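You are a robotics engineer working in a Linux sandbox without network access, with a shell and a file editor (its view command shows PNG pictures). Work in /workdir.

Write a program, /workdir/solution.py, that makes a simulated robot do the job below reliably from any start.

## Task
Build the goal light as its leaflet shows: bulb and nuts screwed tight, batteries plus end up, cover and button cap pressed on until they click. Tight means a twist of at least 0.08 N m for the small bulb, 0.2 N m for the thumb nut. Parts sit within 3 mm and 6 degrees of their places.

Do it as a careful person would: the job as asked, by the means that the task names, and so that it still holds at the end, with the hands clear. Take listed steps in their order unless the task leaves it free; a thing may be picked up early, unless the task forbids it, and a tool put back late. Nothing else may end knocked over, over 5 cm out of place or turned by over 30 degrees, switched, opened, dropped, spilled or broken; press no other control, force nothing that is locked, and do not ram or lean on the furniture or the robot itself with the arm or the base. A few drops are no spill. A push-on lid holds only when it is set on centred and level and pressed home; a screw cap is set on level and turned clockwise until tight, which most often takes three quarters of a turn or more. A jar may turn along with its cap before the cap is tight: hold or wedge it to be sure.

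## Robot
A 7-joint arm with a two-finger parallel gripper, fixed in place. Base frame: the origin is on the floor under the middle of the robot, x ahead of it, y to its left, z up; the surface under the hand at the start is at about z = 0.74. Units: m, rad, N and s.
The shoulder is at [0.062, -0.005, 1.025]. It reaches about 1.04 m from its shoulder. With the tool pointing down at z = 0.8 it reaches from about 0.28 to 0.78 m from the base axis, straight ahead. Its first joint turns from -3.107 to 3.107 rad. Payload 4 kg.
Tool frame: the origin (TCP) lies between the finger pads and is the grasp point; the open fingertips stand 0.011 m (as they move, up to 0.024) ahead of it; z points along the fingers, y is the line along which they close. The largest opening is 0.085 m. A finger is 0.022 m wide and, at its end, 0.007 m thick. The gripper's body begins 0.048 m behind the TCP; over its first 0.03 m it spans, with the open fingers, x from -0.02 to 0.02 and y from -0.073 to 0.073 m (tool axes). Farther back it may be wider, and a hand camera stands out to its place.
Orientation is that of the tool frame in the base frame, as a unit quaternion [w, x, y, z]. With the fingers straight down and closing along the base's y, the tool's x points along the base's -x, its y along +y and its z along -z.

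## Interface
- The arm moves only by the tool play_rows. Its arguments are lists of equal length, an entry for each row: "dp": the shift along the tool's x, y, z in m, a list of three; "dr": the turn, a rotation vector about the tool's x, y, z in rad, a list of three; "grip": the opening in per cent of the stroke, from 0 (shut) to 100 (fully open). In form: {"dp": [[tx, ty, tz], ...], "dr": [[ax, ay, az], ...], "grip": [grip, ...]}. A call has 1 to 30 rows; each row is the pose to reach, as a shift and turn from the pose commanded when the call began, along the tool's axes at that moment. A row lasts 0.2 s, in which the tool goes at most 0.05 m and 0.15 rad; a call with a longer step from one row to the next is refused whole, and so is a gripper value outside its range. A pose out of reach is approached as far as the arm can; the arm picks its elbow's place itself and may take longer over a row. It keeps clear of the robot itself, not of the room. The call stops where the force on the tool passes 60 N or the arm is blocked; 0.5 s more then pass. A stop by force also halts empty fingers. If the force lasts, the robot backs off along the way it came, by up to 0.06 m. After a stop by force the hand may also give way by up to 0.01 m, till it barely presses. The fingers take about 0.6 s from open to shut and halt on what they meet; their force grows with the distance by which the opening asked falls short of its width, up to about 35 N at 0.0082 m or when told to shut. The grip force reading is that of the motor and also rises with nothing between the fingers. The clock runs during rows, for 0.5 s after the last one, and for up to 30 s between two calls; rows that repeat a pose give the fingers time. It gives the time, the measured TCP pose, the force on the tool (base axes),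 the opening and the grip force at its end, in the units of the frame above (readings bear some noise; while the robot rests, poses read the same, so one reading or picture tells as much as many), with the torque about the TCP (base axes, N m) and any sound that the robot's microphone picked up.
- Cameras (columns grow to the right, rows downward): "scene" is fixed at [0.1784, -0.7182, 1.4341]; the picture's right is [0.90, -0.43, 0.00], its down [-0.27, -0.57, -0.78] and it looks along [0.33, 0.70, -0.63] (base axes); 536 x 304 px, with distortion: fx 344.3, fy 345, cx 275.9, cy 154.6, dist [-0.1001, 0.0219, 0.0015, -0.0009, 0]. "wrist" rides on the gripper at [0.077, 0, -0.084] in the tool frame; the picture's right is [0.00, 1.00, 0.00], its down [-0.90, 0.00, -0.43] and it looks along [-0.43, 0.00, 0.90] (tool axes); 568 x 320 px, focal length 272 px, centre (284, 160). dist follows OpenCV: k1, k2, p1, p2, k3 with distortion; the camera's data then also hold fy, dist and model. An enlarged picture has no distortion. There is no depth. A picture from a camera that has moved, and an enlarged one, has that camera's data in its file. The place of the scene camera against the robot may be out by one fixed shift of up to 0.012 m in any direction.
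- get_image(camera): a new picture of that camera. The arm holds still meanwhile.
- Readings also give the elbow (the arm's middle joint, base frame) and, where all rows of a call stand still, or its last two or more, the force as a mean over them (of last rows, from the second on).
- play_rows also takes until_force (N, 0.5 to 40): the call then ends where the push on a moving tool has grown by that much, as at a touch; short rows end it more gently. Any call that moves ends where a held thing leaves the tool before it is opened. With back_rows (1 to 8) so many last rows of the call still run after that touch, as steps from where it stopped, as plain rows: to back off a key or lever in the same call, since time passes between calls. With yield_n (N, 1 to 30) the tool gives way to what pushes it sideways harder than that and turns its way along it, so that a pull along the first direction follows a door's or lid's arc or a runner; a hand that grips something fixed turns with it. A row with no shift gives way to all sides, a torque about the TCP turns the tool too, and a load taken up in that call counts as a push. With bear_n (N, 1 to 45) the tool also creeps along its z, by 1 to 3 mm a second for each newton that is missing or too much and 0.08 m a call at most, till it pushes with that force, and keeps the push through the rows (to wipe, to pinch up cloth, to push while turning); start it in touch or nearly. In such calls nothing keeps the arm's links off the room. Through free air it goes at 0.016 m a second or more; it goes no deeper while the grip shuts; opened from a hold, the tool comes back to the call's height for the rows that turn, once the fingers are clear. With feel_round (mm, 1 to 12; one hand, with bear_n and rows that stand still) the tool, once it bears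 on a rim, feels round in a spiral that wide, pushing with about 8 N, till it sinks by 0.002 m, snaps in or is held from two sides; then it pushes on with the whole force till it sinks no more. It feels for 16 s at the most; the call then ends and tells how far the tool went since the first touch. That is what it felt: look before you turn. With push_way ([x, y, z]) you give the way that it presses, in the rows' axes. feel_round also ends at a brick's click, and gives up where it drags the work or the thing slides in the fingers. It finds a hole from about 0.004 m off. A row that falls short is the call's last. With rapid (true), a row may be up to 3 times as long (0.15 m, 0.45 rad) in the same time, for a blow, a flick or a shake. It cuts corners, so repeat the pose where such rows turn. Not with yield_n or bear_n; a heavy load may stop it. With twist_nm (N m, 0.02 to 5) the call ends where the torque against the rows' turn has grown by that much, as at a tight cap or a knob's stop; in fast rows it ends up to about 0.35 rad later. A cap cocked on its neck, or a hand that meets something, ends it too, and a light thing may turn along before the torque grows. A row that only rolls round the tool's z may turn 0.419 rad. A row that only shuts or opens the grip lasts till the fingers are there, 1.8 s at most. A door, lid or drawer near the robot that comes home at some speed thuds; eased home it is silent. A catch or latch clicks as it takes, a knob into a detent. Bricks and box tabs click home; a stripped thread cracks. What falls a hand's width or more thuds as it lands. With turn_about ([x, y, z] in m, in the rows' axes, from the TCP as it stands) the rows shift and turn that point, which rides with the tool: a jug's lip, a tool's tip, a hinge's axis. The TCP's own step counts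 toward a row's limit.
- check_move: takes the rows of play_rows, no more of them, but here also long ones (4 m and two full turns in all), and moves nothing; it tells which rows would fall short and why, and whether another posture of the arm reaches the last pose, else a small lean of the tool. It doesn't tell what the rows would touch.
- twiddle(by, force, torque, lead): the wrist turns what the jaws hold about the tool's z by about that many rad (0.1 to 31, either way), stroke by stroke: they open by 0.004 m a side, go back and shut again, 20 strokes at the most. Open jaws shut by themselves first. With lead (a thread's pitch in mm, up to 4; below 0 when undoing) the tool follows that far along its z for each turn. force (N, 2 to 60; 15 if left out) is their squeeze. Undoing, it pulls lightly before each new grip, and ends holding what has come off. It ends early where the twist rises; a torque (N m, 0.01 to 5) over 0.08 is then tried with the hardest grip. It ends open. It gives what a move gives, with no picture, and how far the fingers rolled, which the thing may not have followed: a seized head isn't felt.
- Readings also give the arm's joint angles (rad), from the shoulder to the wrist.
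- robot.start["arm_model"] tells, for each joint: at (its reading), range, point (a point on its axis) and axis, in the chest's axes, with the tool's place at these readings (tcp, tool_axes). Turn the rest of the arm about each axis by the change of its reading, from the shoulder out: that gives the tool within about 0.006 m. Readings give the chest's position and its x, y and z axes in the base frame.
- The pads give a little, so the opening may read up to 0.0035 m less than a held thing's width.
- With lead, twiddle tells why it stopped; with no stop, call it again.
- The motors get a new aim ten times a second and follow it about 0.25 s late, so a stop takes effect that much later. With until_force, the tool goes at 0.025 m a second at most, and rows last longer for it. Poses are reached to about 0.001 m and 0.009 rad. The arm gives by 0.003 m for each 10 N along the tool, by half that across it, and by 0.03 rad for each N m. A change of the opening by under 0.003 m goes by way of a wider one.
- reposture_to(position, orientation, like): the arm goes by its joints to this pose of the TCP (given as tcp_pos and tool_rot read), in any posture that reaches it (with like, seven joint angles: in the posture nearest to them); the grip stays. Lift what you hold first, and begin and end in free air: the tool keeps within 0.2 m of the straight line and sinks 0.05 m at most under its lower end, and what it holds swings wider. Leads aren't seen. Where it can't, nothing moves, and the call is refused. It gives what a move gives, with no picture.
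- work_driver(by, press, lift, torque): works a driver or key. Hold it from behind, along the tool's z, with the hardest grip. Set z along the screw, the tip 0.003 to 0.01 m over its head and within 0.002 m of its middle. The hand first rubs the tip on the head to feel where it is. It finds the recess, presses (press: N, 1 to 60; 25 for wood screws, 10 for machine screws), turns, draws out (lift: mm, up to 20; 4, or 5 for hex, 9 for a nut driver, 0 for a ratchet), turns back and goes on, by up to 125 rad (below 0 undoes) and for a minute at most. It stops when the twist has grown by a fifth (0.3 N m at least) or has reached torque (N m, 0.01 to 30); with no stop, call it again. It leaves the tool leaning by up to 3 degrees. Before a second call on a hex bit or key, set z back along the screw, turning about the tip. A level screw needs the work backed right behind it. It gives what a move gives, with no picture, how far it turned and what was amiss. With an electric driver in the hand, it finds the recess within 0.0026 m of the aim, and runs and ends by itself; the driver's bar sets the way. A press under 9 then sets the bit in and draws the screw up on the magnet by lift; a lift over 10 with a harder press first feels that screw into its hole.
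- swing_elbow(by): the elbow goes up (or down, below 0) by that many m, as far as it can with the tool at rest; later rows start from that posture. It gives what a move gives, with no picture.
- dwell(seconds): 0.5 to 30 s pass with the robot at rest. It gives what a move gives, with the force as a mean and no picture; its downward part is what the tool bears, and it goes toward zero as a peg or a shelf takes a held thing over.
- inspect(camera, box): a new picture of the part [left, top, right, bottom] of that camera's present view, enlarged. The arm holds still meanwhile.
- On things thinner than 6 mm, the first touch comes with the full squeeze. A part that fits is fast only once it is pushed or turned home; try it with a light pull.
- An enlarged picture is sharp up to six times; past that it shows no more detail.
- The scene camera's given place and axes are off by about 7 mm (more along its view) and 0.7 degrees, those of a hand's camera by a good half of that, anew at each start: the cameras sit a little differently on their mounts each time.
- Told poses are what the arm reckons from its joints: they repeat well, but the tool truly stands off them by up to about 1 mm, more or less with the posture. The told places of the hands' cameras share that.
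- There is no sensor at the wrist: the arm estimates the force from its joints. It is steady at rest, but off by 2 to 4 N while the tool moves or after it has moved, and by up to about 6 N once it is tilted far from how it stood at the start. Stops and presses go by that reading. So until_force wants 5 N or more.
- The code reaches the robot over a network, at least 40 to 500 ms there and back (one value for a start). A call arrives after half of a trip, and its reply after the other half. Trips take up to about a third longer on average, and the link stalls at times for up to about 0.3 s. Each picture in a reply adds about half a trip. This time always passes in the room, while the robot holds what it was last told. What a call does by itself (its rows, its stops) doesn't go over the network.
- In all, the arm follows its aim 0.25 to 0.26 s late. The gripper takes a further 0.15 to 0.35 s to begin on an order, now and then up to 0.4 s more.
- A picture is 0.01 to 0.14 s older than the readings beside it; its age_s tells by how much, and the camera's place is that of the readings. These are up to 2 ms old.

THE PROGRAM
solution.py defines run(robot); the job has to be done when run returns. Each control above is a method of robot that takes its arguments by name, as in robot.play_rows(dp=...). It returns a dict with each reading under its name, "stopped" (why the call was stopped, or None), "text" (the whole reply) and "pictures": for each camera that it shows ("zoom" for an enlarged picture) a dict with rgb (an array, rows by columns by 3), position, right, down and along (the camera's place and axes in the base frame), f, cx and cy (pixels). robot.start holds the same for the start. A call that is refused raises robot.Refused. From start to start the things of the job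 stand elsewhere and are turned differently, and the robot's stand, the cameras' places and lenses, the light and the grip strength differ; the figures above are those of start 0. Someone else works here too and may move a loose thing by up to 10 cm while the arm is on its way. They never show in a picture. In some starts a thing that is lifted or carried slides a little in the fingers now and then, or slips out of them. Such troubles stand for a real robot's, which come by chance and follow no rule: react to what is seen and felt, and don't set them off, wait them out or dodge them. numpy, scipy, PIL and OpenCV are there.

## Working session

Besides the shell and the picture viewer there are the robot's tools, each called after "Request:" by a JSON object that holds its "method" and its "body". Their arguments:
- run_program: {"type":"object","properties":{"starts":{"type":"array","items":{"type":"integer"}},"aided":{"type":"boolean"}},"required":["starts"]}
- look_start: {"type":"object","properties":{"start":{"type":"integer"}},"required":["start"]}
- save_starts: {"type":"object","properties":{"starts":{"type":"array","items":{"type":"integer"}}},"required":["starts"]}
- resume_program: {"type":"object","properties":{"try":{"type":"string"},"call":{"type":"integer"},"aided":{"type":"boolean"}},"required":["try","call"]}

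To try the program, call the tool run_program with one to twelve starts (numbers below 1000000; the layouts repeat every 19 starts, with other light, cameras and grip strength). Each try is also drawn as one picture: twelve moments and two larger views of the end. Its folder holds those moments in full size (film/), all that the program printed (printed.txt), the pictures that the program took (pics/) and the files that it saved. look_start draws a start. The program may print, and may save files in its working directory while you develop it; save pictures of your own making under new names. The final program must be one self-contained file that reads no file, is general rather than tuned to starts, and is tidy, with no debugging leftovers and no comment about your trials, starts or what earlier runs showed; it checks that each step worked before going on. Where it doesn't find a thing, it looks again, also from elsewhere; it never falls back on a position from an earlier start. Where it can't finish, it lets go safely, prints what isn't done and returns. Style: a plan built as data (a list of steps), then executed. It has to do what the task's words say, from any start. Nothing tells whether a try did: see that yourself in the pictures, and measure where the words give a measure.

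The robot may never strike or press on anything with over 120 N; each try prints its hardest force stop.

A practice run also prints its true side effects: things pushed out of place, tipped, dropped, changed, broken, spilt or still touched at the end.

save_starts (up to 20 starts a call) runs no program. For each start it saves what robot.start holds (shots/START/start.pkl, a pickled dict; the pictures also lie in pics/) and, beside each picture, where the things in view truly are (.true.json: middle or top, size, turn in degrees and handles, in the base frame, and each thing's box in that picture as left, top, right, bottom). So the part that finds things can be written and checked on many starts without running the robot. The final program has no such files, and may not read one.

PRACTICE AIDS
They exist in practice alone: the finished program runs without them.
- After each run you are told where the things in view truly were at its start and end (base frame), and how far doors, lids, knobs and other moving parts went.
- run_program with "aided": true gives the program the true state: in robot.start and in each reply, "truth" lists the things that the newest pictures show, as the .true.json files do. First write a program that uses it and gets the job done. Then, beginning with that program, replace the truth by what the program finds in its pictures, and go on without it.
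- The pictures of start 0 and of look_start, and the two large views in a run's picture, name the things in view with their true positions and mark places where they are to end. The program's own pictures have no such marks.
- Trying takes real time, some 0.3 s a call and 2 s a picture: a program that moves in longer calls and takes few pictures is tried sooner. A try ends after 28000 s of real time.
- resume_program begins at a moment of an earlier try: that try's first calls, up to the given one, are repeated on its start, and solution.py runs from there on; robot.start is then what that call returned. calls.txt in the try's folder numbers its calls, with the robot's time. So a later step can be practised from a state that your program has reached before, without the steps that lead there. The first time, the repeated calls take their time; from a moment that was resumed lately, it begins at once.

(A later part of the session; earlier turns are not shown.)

```bash
cd /workdir && wc -l src/*.py && cat src/a_*.py src/b_*.py src/c_*.py
```

```text
  195 src/a_geometry.py
  125 src/b_parts.py
  185 src/c_arm.py
  204 src/d_vision.py
  160 src/e_bench.py
   69 src/f_grasps.py
  305 src/g_builder.py
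   27 src/h_plan.py
 1270 total
"""Builds the goal light: bulb, reflector, lens, guard, nuts, batteries, cover, button cap.

Everything is found with the hand camera: colour proposes where a thing may be, and an edge
model of the thing confirms and measures it. Lengths are in millimetres, angles in radians,
and poses are 4 x 4 matrices in the robot's base frame.
"""
from dataclasses import dataclass
from itertools import product
from math import atan2, ceil, pi

import cv2
import numpy as np
from numpy.linalg import inv, norm
from scipy.spatial.transform import Rotation

TABLE = 740.0
UP = np.array([0.0, 0.0, 1.0])
DOWN = np.diag([-1.0, 1.0, -1.0])


class Mishap(Exception):
    """Something went wrong that a fresh look and another attempt may put right."""


# ---------------------------------------------------------------- poses

def turn(*vector):
    return Rotation.from_rotvec(vector).as_matrix()


def rotvec(matrix):
    return Rotation.from_matrix(matrix[:3, :3]).as_rotvec()


def pose(place=(0, 0, 0), axes=np.eye(3)):
    result = np.eye(4)
    result[:3, :3], result[:3, 3] = axes, place
    return result


def apply(frame, points):
    return np.asarray(points, float) @ frame[:3, :3].T + frame[:3, 3]


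def shifted(frame, shift):
    return pose(shift) @ frame


def raised(frame, height):
    return shifted(frame, height * UP)


def turned(frame, rotation, pivot):
    return pose(pivot - rotation @ pivot, rotation) @ frame


def wrap(angle, period=2 * pi):
    return (angle + period / 2) % period - period / 2


def heading(frame):
    return atan2(frame[1, 0], frame[0, 0])


def slant(frame):
    """The angle between a thing's own axis and the vertical."""
    return np.arccos(np.clip(frame[2, 2], -1, 1))


def apart(a, b):
    return norm(a[:2, 3] - b[:2, 3])


def hand_axes(yaw, lean=0.0):
    """Fingers down; yaw pi puts the camera on the +x side, and a lean tips the fingers that way."""
    return turn(0, 0, yaw) @ turn(0, lean, 0) @ DOWN


def split(frame):
    """A hand pose as its tilt (a level rotation vector) and its yaw."""
    axis = np.cross(-UP, frame[:3, 2])
    tilt = axis * atan2(norm(axis), -frame[2, 2]) / max(norm(axis), 1e-9)
    return tilt, heading(turn(*-tilt) @ frame[:3, :3] @ DOWN)


def ramp(value, low, high):
    return np.clip((value - low) / (high - low), 0, 1)


# ---------------------------------------------------------------- shapes
# An edge is an array with a row for each of its points: the place, then the tangent.

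SPACING = 2.5
SKIN = 0.5


def arc(radius, z, at=(0, 0), start=0.0, stop=2 * pi):
    count = max(10, int(radius * (stop - start) / SPACING))
    a = start + (np.arange(count) + 0.5) / count * (stop - start)
    return np.column_stack([at[0] + radius * np.cos(a), at[1] + radius * np.sin(a), z + 0 * a,
                            -np.sin(a), np.cos(a), 0 * a])


def line(start, stop, spacing=SPACING):
    way = np.subtract(stop, start)
    count = max(2, int(norm(way) / spacing))
    places = start + np.outer((np.arange(count) + 0.5) / count, way)
    return np.hstack([places, np.tile(way / norm(way), (count, 1))])


def rectangle(x0, x1, y0, y1, z, spacing=SPACING):
    corners = [(x0, y0, z), (x1, y0, z), (x1, y1, z), (x0, y1, z)]
    return np.vstack([line(corners[i - 1], corners[i], spacing) for i in range(4)])


class Block:
    def __init__(self, x0, x1, y0, y1, z0, z1):
        self.low, self.high = np.array([x0, y0, z0], float), np.array([x1, y1, z1], float)
        self.corners = np.array(list(product(*zip(self.low, self.high))))

    def holds(self, points):
        return ((points > self.low + SKIN) & (points < self.high - SKIN)).all(-1)

    def distance(self, points):
        """How far points lie outside the block; below zero inside it."""
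        out = np.maximum(self.low - points, points - self.high)
        return norm(np.maximum(out, 0), axis=-1) + np.minimum(out.max(-1), 0)

    def edges(self):
        return np.vstack([line(a, b) for a, b in product(self.corners, repeat=2)
                          if (a != b).sum() == 1 and (a <= b).all()])

    def silhouette(self, eye):
        return np.empty((0, 6))


class Lathe:
    """A body of revolution, given by (radius, height) from the bottom up."""

    def __init__(self, *profile, bore=0.0, at=(0, 0), half=False):
        self.r, self.z = np.array([(0, profile[0][1]), *profile, (0, profile[-1][1])], float).T
        self.bore, self.at, self.half = bore, np.array([*at, 0.0]), half
        self.corners = np.vstack([arc(r, z, at)[:, :3] for r, z in profile])

    def holds(self, points):
        x, y, z = np.moveaxis(points - self.at, -1, 0)
        r = np.hypot(x, y)
        inside = (z > self.z[0] + SKIN) & (z < self.z[-1] - SKIN)
        inside &= r < np.interp(z, self.z[1:-1], self.r[1:-1]) - SKIN
        if self.bore:
            inside &= r > self.bore + SKIN
        return inside & (y > 0) if self.half else inside

    def silhouette(self, eye):
        x, y, z = eye - self.at
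        away, bearing = max(np.hypot(x, y), 1e-6), atan2(y, x)
        out, up = np.diff(self.z), -np.diff(self.r)
        offset = out * self.r[:-1] + up * (self.z[:-1] - z)
        edges = [np.empty((0, 6))]
        for i in range(1, len(out)):
            rim = arc(self.r[i], self.z[i])
            towards = rim[:, :2] @ (x, y) / self.r[i]
            faces = out[i - 1:i + 1, None] * towards > offset[i - 1:i + 1, None]
            edges.append(rim[faces[0] != faces[1]])
            if abs(offset[i]) < out[i] * away:
                spread = np.arccos(offset[i] / (out[i] * away))
                for a in (bearing - spread, bearing + spread):
                    edges.append(line(*[(self.r[j] * np.cos(a), self.r[j] * np.sin(a), self.z[j])
                                        for j in (i, i + 1)]))
        edges = np.vstack(edges)
        return (edges[edges[:, 1] > 0] if self.half else edges) + [*self.at, 0, 0, 0]


class Shape:
    """Solids, which hide what is behind them and have a silhouette, and fixed edges."""

    def __init__(self, solids, *edges, wires=()):
        self.solids, self.fixed = solids, np.vstack(edges)
        self.corners = np.vstack([solid.corners for solid in solids])
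        self.hull = np.vstack([self.corners[::2], *[edge[:, :3] for edge in (*edges, *wires)]])
        self.box = Block(*np.column_stack([self.corners.min(0), self.corners.max(0)]).ravel())
        self.middle = (self.box.low + self.box.high) / 2
        self.height = self.box.high[2]
        self.radius = norm(self.corners[:, :2], axis=1).max()

    def edges(self, eye):
        return np.vstack([self.fixed] + [solid.silhouette(eye) for solid in self.solids])

    def holds(self, points):
        inside = self.box.holds(points)
        near = points[inside]
        inside[inside] = np.any([solid.holds(near) for solid in self.solids], 0)
        return inside


# ---------------------------------------------------------------- the kit
# A part's origin is the middle of its underside; the base's lies on the table under the socket.

STUDS = ((0, 70), (0, -70))
CELLS = ((30, -125.5), (30, -158.5))
HOLDER = (30, -142)
BUTTON = (-32, -142)
PLATE = 28.0

BASE_SHAPE = Shape(
    [Block(-60, 60, -185, 90, 0, PLATE - 2.5), Block(-58, 58, -183, 88, 0, PLATE),
     Block(10.25, 49.75, -176.75, -107.25, PLATE, 58),
     Lathe((15.5, PLATE), (15.5, 44)), Lathe((32.6, PLATE), (32.6, 35), bore=29.8),
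     Lathe((12, PLATE), (12, 32), at=BUTTON), Lathe((5, 32), (5, 40.5), at=BUTTON),
     *[Lathe((3, PLATE), (3, 38.5), (2, 39.5), at=at) for at in STUDS]],
    rectangle(-60, 60, -185, 90, PLATE - 2.5, 7), rectangle(10.25, 49.75, -176.75, -107.25, 58),
    arc(15.5, 44), arc(12, 32, BUTTON), *[arc(14.3, 58, at) for at in CELLS])

BULB_SHAPE = Shape([Lathe((6.7, 0), (6.7, 10.5), (14, 27.7), (14, 39.8), (9, 47.7))], arc(9, 47.7))

REFLECTOR_SHAPE = Shape(
    [Lathe((23.5, 0), (23.5, 12), bore=15.9), Lathe((23.5, 12), (23.5, 56), bore=21.4, half=True)],
    arc(15.9, 12), arc(23.5, 12), arc(23.5, 56, stop=pi), arc(21.4, 56, stop=pi),
    *[line((x, 0, 12), (x, 0, 56)) for x in (-23.5, -21.4, 21.4, 23.5)])

LENS_SHAPE = Shape(
    [Lathe((29, 0), *[(29 * np.cos(a), 69 + 23.4 * np.sin(a)) for a in np.linspace(0, 1.45, 8)])],
    arc(29, 0))

GUARD_SHAPE = Shape(
    [Lathe((42, 0), (42, 3.5), bore=33.6), Lathe((12, 96), (12, 115), (10, 117)),
     *[Lathe((11, 0), (11, 3.5), at=(x, 0)) for x in (-70, 70)],
     Block(-70, -38, -8, 8, 0, 3.5), Block(38, 70, -8, 8, 0, 3.5)],
    arc(33.6, 3.5), *[arc(3.4, 3.5, (x, 0)) for x in (-70, 70)],
    *[line((42 * s, y, 3.5), (62 * s, y, 3.5)) for s in (-1, 1) for y in (-8, 8)],
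    wires=(arc(39, 35), arc(39, 68), arc(28, 90)))

NUT_SHAPE = Shape([Lathe((9, 0), (9, 4.2), (12.65, 4.2), (12.65, 14.6), (12.25, 15))],
                  arc(3.2, 15), arc(12.45, 14.8))

BATTERY_SHAPE = Shape([Lathe((13.1, 1), (13.1, 47), (12.7, 48)), Lathe((3.4, 48), (3.4, 50))],
                      arc(12.9, 47.5), arc(13.1, 34.1))

COVER_BLOCK = Block(-38.45, 38.45, -23.25, 23.25, 0, 37)
COVER_SHAPE = Shape([COVER_BLOCK], COVER_BLOCK.edges())

CAP_SHAPE = Shape([Lathe((20, 1), (20, 10.1), (18, 15.7))], arc(18, 15.7), arc(20, 10.1))

REST_SHAPE = Shape([Block(-25, 25, -25, 25, 0, 18)], rectangle(-25, 25, -25, 25, 18), arc(7.5, 18))


@dataclass(frozen=True)
class Grip:
    width: float             # between the fingers
    tips: float              # height of the fingertips above the part's underside
    yaw: float = 0.0         # of the hand against the part
    squeeze: float = 12.0    # how far the fingers are told to close past the width


@dataclass(frozen=True, eq=False)
class Kind:
    name: str
    shape: Shape
    colour: str
    painted: tuple           # (radius, height) of rings on its surface that have this colour
    cues: tuple = ()         # (colour, height, inner radius, outer radius, weight) seen from above
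    grips: tuple = ()        # the first suits its seat; any other serves to carry it
    count: int = 1
    period: float = 0.0      # the turn after which it looks the same; 0 for a round thing


BASE = Kind("base", BASE_SHAPE, "purple", ((50, PLATE),), period=2 * pi)
BULB = Kind("bulb", BULB_SHAPE, "pale", ((6, 48), (11.5, 44)),
            cues=(("pale", 38, 0, 11, 1), ("foreign", 38, 24, 30, -1)),
            grips=(Grip(28, 22, squeeze=6),))
REFLECTOR = Kind("reflector", REFLECTOR_SHAPE, "pale", ((18.5, 12),), period=2 * pi,
                 cues=(("pale", 12, 16, 23, 1), ("pale", 56, 20, 25, 0.6), ("foreign", 12, 40, 48, -1.4)),
                 grips=(Grip(47, 10, 1.5 * pi), *[Grip(47, 2, k * pi / 4) for k in range(8)]))
LENS = Kind("lens", LENS_SHAPE, "red", ((29, 25), (29, 55), (20, 86)),
            cues=(("red", 60, 0, 24, 1), ("red", 60, 55, 65, -1)),
            grips=(Grip(58, 32),))
GUARD = Kind("guard", GUARD_SHAPE, "pale", ((38, 3.5),), period=pi,
             cues=(("pale", 3, 35, 41, 1.3), ("foreign", 3, 50, 58, -1)),
             grips=(Grip(24, 103, pi / 2), *[Grip(24, 103, k * pi / 4) for k in (0, 1, 3)]))
NUT = Kind("thumb nut", NUT_SHAPE, "yellow", ((8, 15), (12.7, 9)), count=2,
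           cues=(("yellow", 14, 4, 11, 0.5), ("foreign", 14, 4, 11, 0.5), ("foreign", 14, 17, 22, -1)),
           grips=(Grip(25.3, 3),))
BATTERY = Kind("battery", BATTERY_SHAPE, "blue", ((13.1, 8), (13.1, 18), (13.1, 28)), count=2,
               cues=(("grey", 48, 0, 10, 1), ("foreign", 48, 26, 32, -1)),
               grips=(Grip(26.2, 33),))
COVER = Kind("battery cover", COVER_SHAPE, "black", ((10, 37), (20, 37)), period=pi,
             cues=(("black", 37, 0, 22, 1), ("black", 37, 50, 58, -1)),
             grips=(Grip(46.5, 14), Grip(76.9, 14, pi / 2)))
CAP = Kind("button cap", CAP_SHAPE, "yellow", ((14, 16), (20, 6)),
           cues=(("yellow", 15, 0, 17, 0.6), ("foreign", 15, 0, 17, 0.4), ("foreign", 15, 26, 32, -1)),
           grips=(Grip(40, 4),))
REST = Kind("bulb rest", REST_SHAPE, "bright", ((17, 18),), period=pi / 2,
            cues=(("bright", 18, 11, 23, 1), ("grey", 18, 11, 23, -1), ("bright", 18, 38, 44, -1)))
LOOSE_KINDS = (REST, LENS, COVER, CAP, GUARD, REFLECTOR, NUT, BATTERY, BULB)


@dataclass(eq=False)
class Thing:
    kind: Kind
    pose: np.ndarray

    @property
    def shape(self):
        return self.kind.shape

    @property
    def middle(self):
        return apply(self.pose, self.shape.middle)

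    @property
    def corners(self):
        return apply(self.pose, self.shape.corners)

    def distance(self, points):
        return self.shape.box.distance(apply(inv(self.pose), points))

    def carried(self, frame):
        return Thing(self.kind, frame @ self.pose)


# ---------------------------------------------------------------- the arm

SHOULDER = np.array([60.0, 0.0, 1025.0])
UPPER_ARM, FOREARM, WRIST = 421.0, 314.0, 309.5
STROKE = 85.2
CAMERA = pose((77, 0, -84), np.array([[0, 1, 0], [-0.9022, 0, -0.4313], [-0.4313, 0, 0.9022]]).T)
FRAME = np.array([568, 320])
FOCAL = 272.0


def fingertip(opening):
    """How far the fingertips stand ahead of the tool's origin."""
    return np.interp(opening, (0, 28, 47, 58, 68, 85), (23.8, 23.7, 21.4, 19.4, 16.6, 10.8))


def fingers(opening, back):
    """Both fingers with their links as blocks in the tool frame, cut off at the depth `back`."""
    inner, tip = opening / 2, fingertip(opening)
    sections = ((11, inner, inner + 8, tip), (13, inner, inner + 14, tip - 17),
                (19.5, inner, min(inner + 33, 73), tip - 40))
    return [Block(-x, x, *sorted((side * y0, side * y1)), back, z)
            for x, y0, y1, z in sections for side in (-1, 1)]


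def hand(opening):
    """The whole hand as blocks in the tool frame, drawn out backwards along its approach."""
    housing = ((20, 20, 66, -48), (38, 38, 66, -72), (56, 0, 15, -78), (-58, 98, 15, -68),
               (46, 86, 48, -118))
    return fingers(opening, -300) + [Block(-a, b, -y, y, -300, z) for a, b, y, z in housing]


def azimuth(frame):
    return atan2(frame[1, 3] - SHOULDER[1], frame[0, 3] - SHOULDER[0])


def roll(frame):
    """About what the last joint reads at this hand pose."""
    return wrap(split(frame)[1] - azimuth(frame) - pi)


def overreach(frame):
    """By how much the wrist would have to lie beyond a comfortably stretched arm."""
    return norm(apply(frame, (0, 0, -WRIST)) - SHOULDER) - 718


def reachable(frame):
    wrist = apply(frame, (0, 0, -WRIST)) - SHOULDER
    span = norm(wrist)
    if overreach(frame) > 0 or span < 290 or abs(roll(frame)) > 2.8:
        return False
    along = wrist / span
    above = UP - along * along[2]
    foot = (span ** 2 + UPPER_ARM ** 2 - FOREARM ** 2) / (2 * span)
    elbow = foot * along + np.sqrt(UPPER_ARM ** 2 - foot ** 2) * above / norm(above)
    return (wrist - elbow) @ frame[:3, 2] / FOREARM > np.cos(1.98)


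def within_reach(frame):
    """The same pose, with the fingers tipped away from the robot as far as need be."""
    tip = turn(0.015 * np.sin(azimuth(frame)), -0.015 * np.cos(azimuth(frame)), 0)
    for _ in range(60):
        if overreach(frame) > 0:
            frame = turned(frame, tip, frame[:3, 3])
    return frame


def backed(frame, height):
    """The pose drawn back along the fingers till it is this much higher."""
    return frame @ pose((0, 0, height / frame[2, 2]))


def clearance(frames, opening, points, load=None):
    """How near the hand and its load come to the points, at any of these poses."""
    least, blocks = 40.0, hand(opening)
    for frame in frames:
        local = apply(inv(frame), points[norm(points[:, :2] - frame[:2, 3], axis=1) < 230])
        least = min(body.distance(local).min(initial=least) for body in blocks + [load] * bool(load))
    return least


def lowest(frame, blocks):
    """How far the lowest corner of these blocks of the hand is above the table."""
    return min(apply(frame, block.corners)[:, 2].min() for block in blocks) - TABLE


def path(start, goal, pace):
    """Poses from start to goal, at most `pace` apart, that turn the way the last joint allows."""
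    tilts = split(start)[0], split(goal)[0]
    yaws = [azimuth(frame) + pi + roll(frame) for frame in (start, goal)]
    if abs(wrap(yaws[1] - yaws[0])) < 0.2 < abs(yaws[1] - yaws[0]):
        yaws[1] = yaws[0] + wrap(yaws[1] - yaws[0])
    angle = np.hypot(yaws[1] - yaws[0], norm(tilts[1] - tilts[0]))
    count = max(1, ceil(norm(goal[:3, 3] - start[:3, 3]) / pace), ceil(angle / 0.135))
    return [pose((1 - s) * start[:3, 3] + s * goal[:3, 3],
                 turn(*((1 - s) * tilts[0] + s * tilts[1])) @ hand_axes((1 - s) * yaws[0] + s * yaws[1]))
            for s in np.arange(1, count + 1) / count]


class Arm:
    """Moves by poses in the base frame and keeps track of the pose last commanded."""

    def __init__(self, robot):
        self.robot = robot
        self.sounds = []
        self.read(robot.start)
        self.aim, self.grip = self.pose, self.opening

    def read(self, reply):
        w, x, y, z = reply["tool_rot"]
        self.pose = pose(1000 * np.array(reply["tcp_pos"]), Rotation.from_quat((x, y, z, w)).as_matrix())
        self.opening = 1000 * reply["opening"]
        self.joints = reply["joint angles"]
        self.sounds += [row for row in reply["text"].splitlines() if row.startswith("heard")]
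        return reply["stopped"] or ""

    def play(self, poses, grips=None, **options):
        """Runs the poses as rows and returns why they stopped, if they did."""
        grips = grips or [self.grip] * len(poses)
        for first in range(0, len(poses), 30):
            rows = [inv(self.aim) @ frame for frame in poses[first:first + 30]]
            openings = np.clip(grips[first:first + 30], 0, STROKE)
            stopped = self.read(self.robot.play_rows(
                dp=[(row[:3, 3] / 1000).tolist() for row in rows],
                dr=[rotvec(row).tolist() for row in rows],
                grip=(100 * (openings / STROKE)).tolist(), **options))
            start, self.aim, self.grip = self.aim, self.aim @ rows[-1], openings[-1]
            if "on the row's line" in stopped:
                way = self.aim[:3, 3] - start[:3, 3]
                self.aim = shifted(self.aim, way * (way @ (self.pose - self.aim)[:3, 3]) / (way @ way))
            elif stopped or norm((self.pose - self.aim)[:3, 3]) > 12:
                self.aim = self.pose
                return stopped or "fell short"
            if stopped:
                return stopped
        return ""

    def move(self, *goals, pace=42.0, grip=None):
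        """A move through free air, with a short halt at each goal."""
        poses = [self.aim]
        for goal in goals:
            poses += path(poses[-1], goal, pace) + [goal]
        stopped = self.play(poses[1:], None if grip is None else [grip] * (len(poses) - 1))
        error = inv(self.aim) @ self.pose
        if stopped or norm(error[:3, 3]) > 4:
            self.aim = self.pose
            raise Mishap(f"a move was cut short ({stopped or 'fell short'})")
        self.aim = self.aim @ pose(0.4 * error[:3, 3], turn(*0.4 * rotvec(error)))

    def settle(self, goal, point):
        """Moves again and again till this point of the tool is right over its place."""
        for _ in range(4):
            self.move(goal, pace=15)
            if norm((apply(goal, point) - apply(self.pose, point))[:2]) < 0.3:
                return

    def touch(self, goal, force=6.0, pace=1.5):
        """A slow straight move that ends at a touch; returns whether there was one."""
        stopped = self.play(path(self.aim, goal, pace), until_force=force)
        if stopped and "force" not in stopped:
            raise Mishap(f"a move was cut short ({stopped})")
        return bool(stopped)

        self.play([self.aim], [opening])

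    def twiddle(self, **options):
        stopped = self.read(self.robot.twiddle(**options))
        self.aim, self.grip = self.pose, self.opening
        return stopped

    def reposture(self, goal):
        """Goes to the goal and, if the arm finds a way, brings the elbow straight above the arm."""
        x, y, z, w = Rotation.from_matrix(goal[:3, :3]).as_quat()
        for last_try in (False, True):
            try:
                self.read(self.robot.reposture_to(
                    position=(goal[:3, 3] / 1000).tolist(), orientation=[w, x, y, z],
                    like=[azimuth(goal), 0.4, 0, 1.4, 0, 1.3, roll(goal)]))
                self.aim = goal if norm((goal - self.pose)[:3, 3]) < 3 else self.pose
                return
            except self.robot.Refused:
                if not last_try:
                    self.play([self.aim @ pose(axes=turn(0, 0, angle))
                               for angle in np.linspace(0, self.joints[6], 9)[1:]])
                    self.move(goal)
```

```bash
cd /workdir && cat src/d_*.py src/e_*.py
```

```text
# ---------------------------------------------------------------- pictures

class Camera:
    """The hand camera, with the error of its mount and the table's colour as it sees it."""

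    def __init__(self, arm):
        self.arm = arm
        self.mount = np.eye(4)
        self.wood = None

    def look(self, points=None):
        """A picture, enlarged round the points if there are any."""
        if points is None:
            picture = self.arm.robot.get_image(camera="wrist")["pictures"]["wrist"]
        else:
            local = apply(inv(self.arm.pose @ CAMERA), points)
            pixels = FRAME / 2 + FOCAL * local[:, :2] / np.maximum(local[:, 2:], 20)
            low, high = np.clip([pixels.min(0) - 6, pixels.max(0) + 6], 0, FRAME)
            half = FRAME / 2 * np.clip(((high - low) / FRAME).max(), 0.2, 1)
            middle = np.clip((low + high) / 2, half, FRAME - half)
            box = np.rint([*(middle - half), *(middle + half)]).astype(int).tolist()
            picture = self.arm.robot.inspect(camera="wrist", box=box)["pictures"]["zoom"]
        return View(self, picture, self.arm.pose, self.arm.opening)


class View:
    def __init__(self, camera, picture, tool, opening):
        self.camera, self.tool, self.opening = camera, tool, opening
        axes = np.column_stack([picture[name] for name in ("right", "down", "along")])
        self.told = pose(1000 * np.array(picture["position"]), Rotation.from_matrix(axes).as_matrix())
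        self.focal, self.centre = picture["f"], np.array([picture["cx"], picture["cy"]]) - 0.5
        self.image = cv2.GaussianBlur(picture["rgb"].astype(np.float32), (0, 0), 0.8)
        self.hide_fingers()

    def hide_fingers(self):
        self.fields, self.shares = {}, None
        self.clear = np.ones(self.image.shape[:2], np.float32)
        for block in fingers(self.opening, -52):
            self.hide(apply(self.tool, block.corners), 1.0)

    @property
    def pose(self):
        return self.told @ self.camera.mount

    def project(self, points):
        local = apply(inv(self.pose), points)
        return self.centre + self.focal * local[..., :2] / np.maximum(local[..., 2:], 5)

    def scale(self, point):
        """Pixels to the millimetre at this point."""
        return self.focal / max(apply(inv(self.pose), point)[2], 30)

    def hide(self, points, margin):
        """Leaves out the part of the picture that these points enclose."""
        hull = cv2.convexHull(np.rint(self.project(points)).astype(np.int32))
        cv2.fillConvexPoly(self.clear, hull, 0)
        cv2.polylines(self.clear, [hull], True, 0, 1 + int(2 * margin * self.scale(points.mean(0))))

    def sample(self, layer, pixels):
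        pixels = pixels.astype(np.float32).reshape(-1, pixels.shape[-2], 2)
        return cv2.remap(layer, pixels, None, cv2.INTER_LINEAR)

    def shows(self, points):
        return self.sample(self.clear, self.project(np.atleast_2d(points)))[0] > 0.99

    def in_sight(self, points, bodies):
        seen = self.shows(points)
        rays = self.pose[:3, 3] - points[seen]
        rays /= norm(rays, axis=1, keepdims=True)
        trail = points[seen, None] + rays[:, None] * np.r_[0:30:1.5, 30:130:3][:, None]
        seen[seen] = ~np.any([body.shape.holds(apply(inv(body.pose), trail)).any(1) for body in bodies], 0)
        return seen

    def contour(self, thing, others=()):
        """The points of a thing's edges that are in sight, their pixels and their normals there."""
        edges = thing.shape.edges(apply(inv(thing.pose), self.pose[:3, 3]))
        points, tangents = apply(thing.pose, edges[:, :3]), edges[:, 3:] @ thing.pose[:3, :3].T
        seen = self.in_sight(points, (thing, *others))
        pixels = self.project(points[seen])
        along = self.project(points[seen] + 0.1 * tangents[seen]) - pixels
        normals = along[:, ::-1] * (-1, 1) / np.maximum(norm(along, axis=1, keepdims=True), 1e-9)
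        return points[seen], pixels, normals

    def field(self, blur):
        """At each pixel the doubled direction of the edge there, of length 1 where it is clear."""
        blur = max(0.5, round(2 * blur) / 2)
        if blur not in self.fields:
            image = cv2.GaussianBlur(self.image, (0, 0), blur)
            gain = 2.5 * np.hypot(blur, 1.2) / 8 / (image.mean(2, keepdims=True) + 25)
            dx, dy = (gain * cv2.Sobel(image, -1, *order) for order in ((1, 0), (0, 1)))
            xx, yy, xy = (dx * dx).sum(2), (dy * dy).sum(2), (dx * dy).sum(2)
            field = np.dstack([xx - yy, 2 * xy]) / (xx + yy + 0.1 ** 2)[..., None]
            self.fields[blur] = (field * self.clear[..., None]).astype(np.float32)
        return self.fields[blur]

    def edge_offsets(self, pixels, normals, window):
        """How far along its normal the nearest strong edge lies from each pixel, and if one does."""
        steps = np.arange(-window - 1, window + 1.1, 0.5)
        across = pixels[:, None] + steps[:, None] * normals[:, None]
        tangents = normals[:, None, ::-1] * (-1, 1)
        profile = sum(self.sample(self.image, across + s * tangents) for s in (-1.5, 0, 1.5)) / 3
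        slope = norm(profile[:, 2:] - profile[:, :-2], axis=2)
        before, here, after, steps = slope[:, :-2], slope[:, 1:-1], slope[:, 2:], steps[2:-2]
        merit = here * ((here > before) & (here >= after)) * np.exp(-0.85 * (steps / window) ** 2)
        best = np.arange(len(pixels)), merit.argmax(1)
        bend = np.minimum(before[best] - 2 * here[best] + after[best], -1e-6)
        offsets = steps[best[1]] + np.clip(0.25 * (before[best] - after[best]) / bend, -0.5, 0.5)
        found = merit[best] > 1 + 0.012 * profile.mean((1, 2))
        return offsets, found & (self.sample(self.clear, pixels + offsets[:, None] * normals)[0] > 0.99)

    def chroma(self):
        level = np.log(self.image + 4)
        return level[..., :2] - level[..., 1:], level.mean(2)

    def colour(self, name):
        """How much each pixel is of this colour, from 0 to 1."""
        if self.shares is None:
            chroma, level = self.chroma()
            warm, gold = np.moveaxis(chroma, 2, 0)
            odd = ramp(norm(chroma - self.camera.wood, axis=2), 0.11, 0.22)
            table, weight = (cv2.blur((1.001 - odd) * layer, (121, 121)) for layer in (level, 1))
            light = level - table / weight
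            grey, bright = ramp(norm(chroma, axis=2), 0.3, 0.15), ramp(light, 0.2, 0.35)
            self.shares = dict(
                foreign=np.maximum(odd, bright), bright=bright, grey=grey,
                pale=grey * ramp(light, -0.6, -0.3), black=grey * ramp(light, -0.1, -0.3),
                red=ramp(warm, 0.6, 1.0), blue=ramp(warm + gold, -0.12, -0.35),
                yellow=ramp(gold, 0.42, 0.65) * (warm < 0.6),
                purple=ramp(gold, -0.15, -0.3) * ramp(warm, 0.1, 0.2))
        return self.shares[name].astype(np.float32)


def support(views, thing, others=(), grain=0.4, shifts=np.zeros((1, 3))):
    """For each shift of the thing, the share of its contour that the pictures bear out."""
    total, count = np.zeros(len(shifts)), 12
    for view in views:
        points, _, normals = view.contour(thing, others)
        if len(points):
            x, y = normals.T
            field = view.field(grain * view.scale(thing.middle))
            found = view.sample(field, view.project(points + shifts[:, None]))
            total += found[..., 0] @ (x * x - y * y) + found[..., 1] @ (2 * x * y)
            count += len(points)
    return total / count


def tint(views, thing, others=()):
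    """How much of a thing's surface has the colour that it should have, in the best view."""
    points = apply(thing.pose, np.vstack([arc(*ring)[:, :3] for ring in thing.kind.painted]))
    best = 0.0
    for view in views:
        seen = points[view.in_sight(points, (thing, *others))]
        if len(seen):
            shares = view.sample(view.colour(thing.kind.colour), view.project(seen))
            best = max(best, shares.sum() / (len(seen) + 4))
    return best


def search(views, kind, poses, span, others=(), axes=np.eye(3)[:, :2], step=2.0):
    """The best of these poses, each shifted on a grid along two axes."""
    ticks = np.arange(-span, span + 0.1, step)
    shifts = np.array(list(product(ticks, ticks))) @ axes.T
    scores = np.array([support(views, Thing(kind, frame), others, step / 2, shifts) for frame in poses])
    which, shift = np.unravel_index(scores.argmax(), scores.shape)
    return Thing(kind, shifted(poses[which], shifts[shift]))


def fit(views, thing, freedom, others=(), axes=np.eye(3), reach=2.5, mount=(0,) * 6):
    """Moves the thing till its edges meet those in the pictures, and returns their support.

    `freedom` is how far it may be expected to lie off along and about the axes; `mount` is the
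    same for the camera on the hand, which is then corrected as well.
    """
    spread, total = np.array([*freedom, *mount], float), np.zeros(12)
    for window in (reach, reach * 0.6, reach * 0.4, 0.8, 0.6, 0.5):
        rows, offsets, limits = [], [], []
        for view in views:
            points, pixels, normals = view.contour(thing, others)
            if len(points) == 0:
                continue
            width = max(1.5, window * view.scale(thing.middle))
            offset, found = view.edge_offsets(pixels, normals, width)
            local = apply(inv(view.pose), points)
            depthwise = -(normals * (pixels - view.centre)).sum(1)
            pull = np.column_stack([view.focal * normals, depthwise]) / local[:, 2:]
            push = pull @ view.pose[:3, :3].T
            rows.append(np.hstack([push @ axes, np.cross(points - thing.middle, push) @ axes,
                                   -pull, -np.cross(local, pull)])[found])
            offsets.append(offset[found])
            limits.append(np.full(found.sum(), max(0.5, width / 3)))
        if not rows:
            return 0.0
        rows, offsets, limits = np.vstack(rows) * spread, np.hstack(offsets), np.hstack(limits)
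        change = np.zeros(12)
        for _ in range(6):
            weighted = rows.T / (1 + ((offsets - rows @ change) / limits) ** 2) / 4
            change = np.linalg.solve(weighted @ rows + np.eye(12), weighted @ offsets - total)
        total += change
        shift, swing, mount_shift, mount_swing = (change * spread).reshape(4, 3)
        thing.pose = shifted(turned(thing.pose, turn(*axes @ swing), thing.middle), axes @ shift)
        views[0].camera.mount = views[0].camera.mount @ pose(mount_shift, turn(*mount_swing))
    return support(views, thing, others)[0]


# ---------------------------------------------------------------- the table

CELL = 3.0
GRID = np.stack(np.meshgrid(np.arange(270, 1020, CELL), np.arange(-660, 840, CELL), indexing="ij"), -1)
ON_TABLE = (4, 4, 0, 0, 0, 0.1)


def level(height):
    return np.dstack([GRID, np.full(GRID.shape[:2], TABLE + height)])


def layers(views, colour, height):
    """For each view, the colour of the grid's cells at this height and whether it shows them."""
    pixels = [view.project(level(height)) for view in views]
    return (np.array([view.sample(view.colour(colour), p) for view, p in zip(views, pixels)]),
            np.array([view.sample(view.clear, p) > 0.99 for view, p in zip(views, pixels)]))


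def chart(views, colour, height):
    shares, shown = layers(views, colour, height)
    return ((shares * shown).sum(0) / np.maximum(shown.sum(0), 1)).astype(np.float32)


def opened(mask):
    return cv2.morphologyEx(mask.astype(np.uint8), cv2.MORPH_OPEN, np.ones((3, 3)))


def find_base(views, fitted):
    """The base, from the largest purple patch and then from its edges."""
    purple = opened(chart(views, BASE.colour, PLATE) > 0.4)
    patches = cv2.findContours(purple, cv2.RETR_EXTERNAL, cv2.CHAIN_APPROX_NONE)[0]
    if patches:
        columns, rows = max(patches, key=cv2.contourArea)[:, 0].T
        corners = cv2.boxPoints(cv2.minAreaRect(GRID[rows, columns].astype(np.float32)))
        x, y = min(corners[1] - corners[0], corners[2] - corners[1], key=norm)
        middle = BASE_SHAPE.middle * (1, 1, 0)
        poses = [pose((*corners.mean(0), TABLE), turn(0, 0, atan2(y, x) + half + off)) @ pose(-middle)
                 for half in (0, pi) for off in (-0.06, -0.03, 0, 0.03, 0.06)]
        base = search(views, BASE, poses, 24, step=3)
        if fit(views, base, ON_TABLE, [part.carried(base.pose) for part in fitted], reach=4) > 0.25:
            return base
    raise Mishap("the base is not to be seen")


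def calibrate(views, base):
    """Corrects the camera's mount and the base's place from views of the base from three sides."""
    places = np.hstack([search([view], BASE, [base.pose], 22).pose[:2, 3] for view in views])
    rows = np.vstack([np.hstack([np.eye(2), -view.tool[:2, :2]]) for view in views])
    x, y, forward, sideways = np.linalg.lstsq(rows, places, rcond=None)[0]
    base.pose[:2, 3] = x, y
    views[0].camera.mount = views[0].camera.mount @ pose(CAMERA[:3, :3].T @ (forward, sideways, 0))
    return [fit(views, base, (10, 10, 0, 0, 0, 0.05), reach=reach, mount=(4, 4, 4, 0.01, 0.01, 0.01))
            for reach in (6, 4, 2.5)][-1]


def likelihood(views, kind):
    """For each cell, how much the colours round it are those of this kind standing there."""
    total = 0
    for colour, height, inner, outer, weight in kind.cues:
        ticks = np.arange(-(outer // CELL), outer // CELL + 1) * CELL
        distance = np.hypot(ticks, ticks[:, None])
        ring = ((distance >= inner) & (distance <= outer)).astype(np.float32)
        total = total + weight * cv2.filter2D(chart(views, colour, height), -1, ring / ring.sum())
    return total


def peaks(values, count):
    """The places and values of the highest local maxima."""
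    tops = np.argwhere((values >= cv2.dilate(values, np.ones((9, 9)))) & (values > 0.1))
    best = sorted(map(tuple, tops), key=lambda cell: -values[cell])[:count]
    return [(GRID[cell], values[cell]) for cell in best]


def standing(kind, place):
    """The poses in which a thing of this kind may stand at this place."""
    return [pose((*place, TABLE), turn(0, 0, angle)) for angle in np.arange(0, kind.period or 0.1, 0.13)]


def measure(views, thing, others, span=6):
    """Corrects the place of a thing that rests where it does; returns its edges' support."""
    thing.pose = search(views, thing.kind, [thing.pose], span, others, step=1.5).pose
    turning = 0.1 * bool(thing.kind.period or slant(thing.pose) > 0.5)
    return fit(views, thing, (4, 4, 0, 0, 0, turning), others, reach=3)


class Bench:
    """What is known of the things on the table."""

    def __init__(self):
        self.base = None
        self.fitted = []         # parts on the base, in its frame
        self.loose = []
        self.mistaken = []       # things that a closer look did not bear out
        self.clutter = np.empty((0, 3))
        self.area = None         # the part of the table that the kit was spread over

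    @property
    def parts(self):
        return [part.carried(self.base.pose) for part in self.fitted]

    def things(self, but=None):
        return [thing for thing in (self.base, *self.parts, *self.loose) if thing and thing is not but]

    def obstacles(self, but=None):
        return np.vstack([self.clutter] + [apply(thing.pose, thing.shape.hull) for thing in self.things(but)])

    def recognise(self, views):
        """Finds the loose things of the kit, and charts whatever else stands on the table."""
        self.loose, candidates = [], []
        vacant = cv2.blur(chart(views, "foreign", 10), (51, 51)) < 0.7
        vacant &= self.base.distance(level(10)) > 8
        for kind in LOOSE_KINDS:
            if self.missing(kind):
                for place, cue in peaks(likelihood(views, kind) * vacant, kind.count + 5):
                    near = [view for view in views if view.shows((*place, TABLE + 10))[0]]
                    thing = search(near, kind, standing(kind, place), 12, self.things(), step=3)
                    candidates.append((self.merit(near, thing) + 0.2 * cue, thing))
                    if candidates[-1][0] > 1.15:
                        vacant &= thing.distance(level(10)) > 3
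        self.accept(candidates)
        if self.area is None:
            self.area = cv2.convexHull(np.float32([thing.middle[:2] for thing in self.things()]))[:, 0]
        self.chart_clutter(views)

    def missing(self, kind):
        return kind.count - sum(thing.kind is kind for thing in self.fitted + self.loose)

    def merit(self, views, thing):
        edges = measure(views, thing, self.things(), span=0)
        doubts = sum(wrong.kind is thing.kind and norm(wrong.middle - thing.middle) < 15
                     for wrong in self.mistaken)
        remote = ramp(norm(thing.middle - self.base.middle), 420, 600)
        colour = ramp(tint(views, thing, self.things()), 0.03, 0.35)
        return edges + 0.4 * colour - 0.25 * doubts - 0.2 * remote

    def accept(self, candidates):
        for merit, thing in sorted(candidates, key=lambda candidate: -candidate[0]):
            alone = all(other.distance(thing.middle) > 3 for other in self.loose)
            if merit > 0.7 and alone and self.missing(thing.kind):
                self.loose.append(thing)
                note("   found", thing.kind.name, thing.pose[:2, 3].round(), round(merit, 2))  #D

    def chart_clutter(self, views):
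        """Carves out the space through which some view sees the table; the rest may be filled."""
        filled = (chart(views, "foreign", 10) > 0.6) & (GRID[..., 0] > self.area[:, 0].min() - 10)
        for thing in self.things():
            filled &= thing.distance(level(10)) > 12
        filled, tops = opened(filled) > 0, level(0)
        for height in range(10, 280, 20):
            shares, shown = layers(views, "foreign", height)
            filled &= opened(filled & ~(shown & (shares < 0.3)).any(0)) > 0
            tops[filled, 2] = TABLE + height + 15
        tops = tops[::3, ::3].reshape(-1, 3)
        self.clutter = tops[tops[:, 2] > TABLE]

    def unchanged(self, view):
        """Whether all the loose things that the picture ought to show are still in their places."""
        nudges = 2.0 * np.array(list(product((-1, 0, 1), (-1, 0, 1), (0,))))
        return all(support([view], thing, self.things(thing), 1.0, nudges).max() > 0.2
                   for thing in self.loose if view.shows(thing.corners).all())
```

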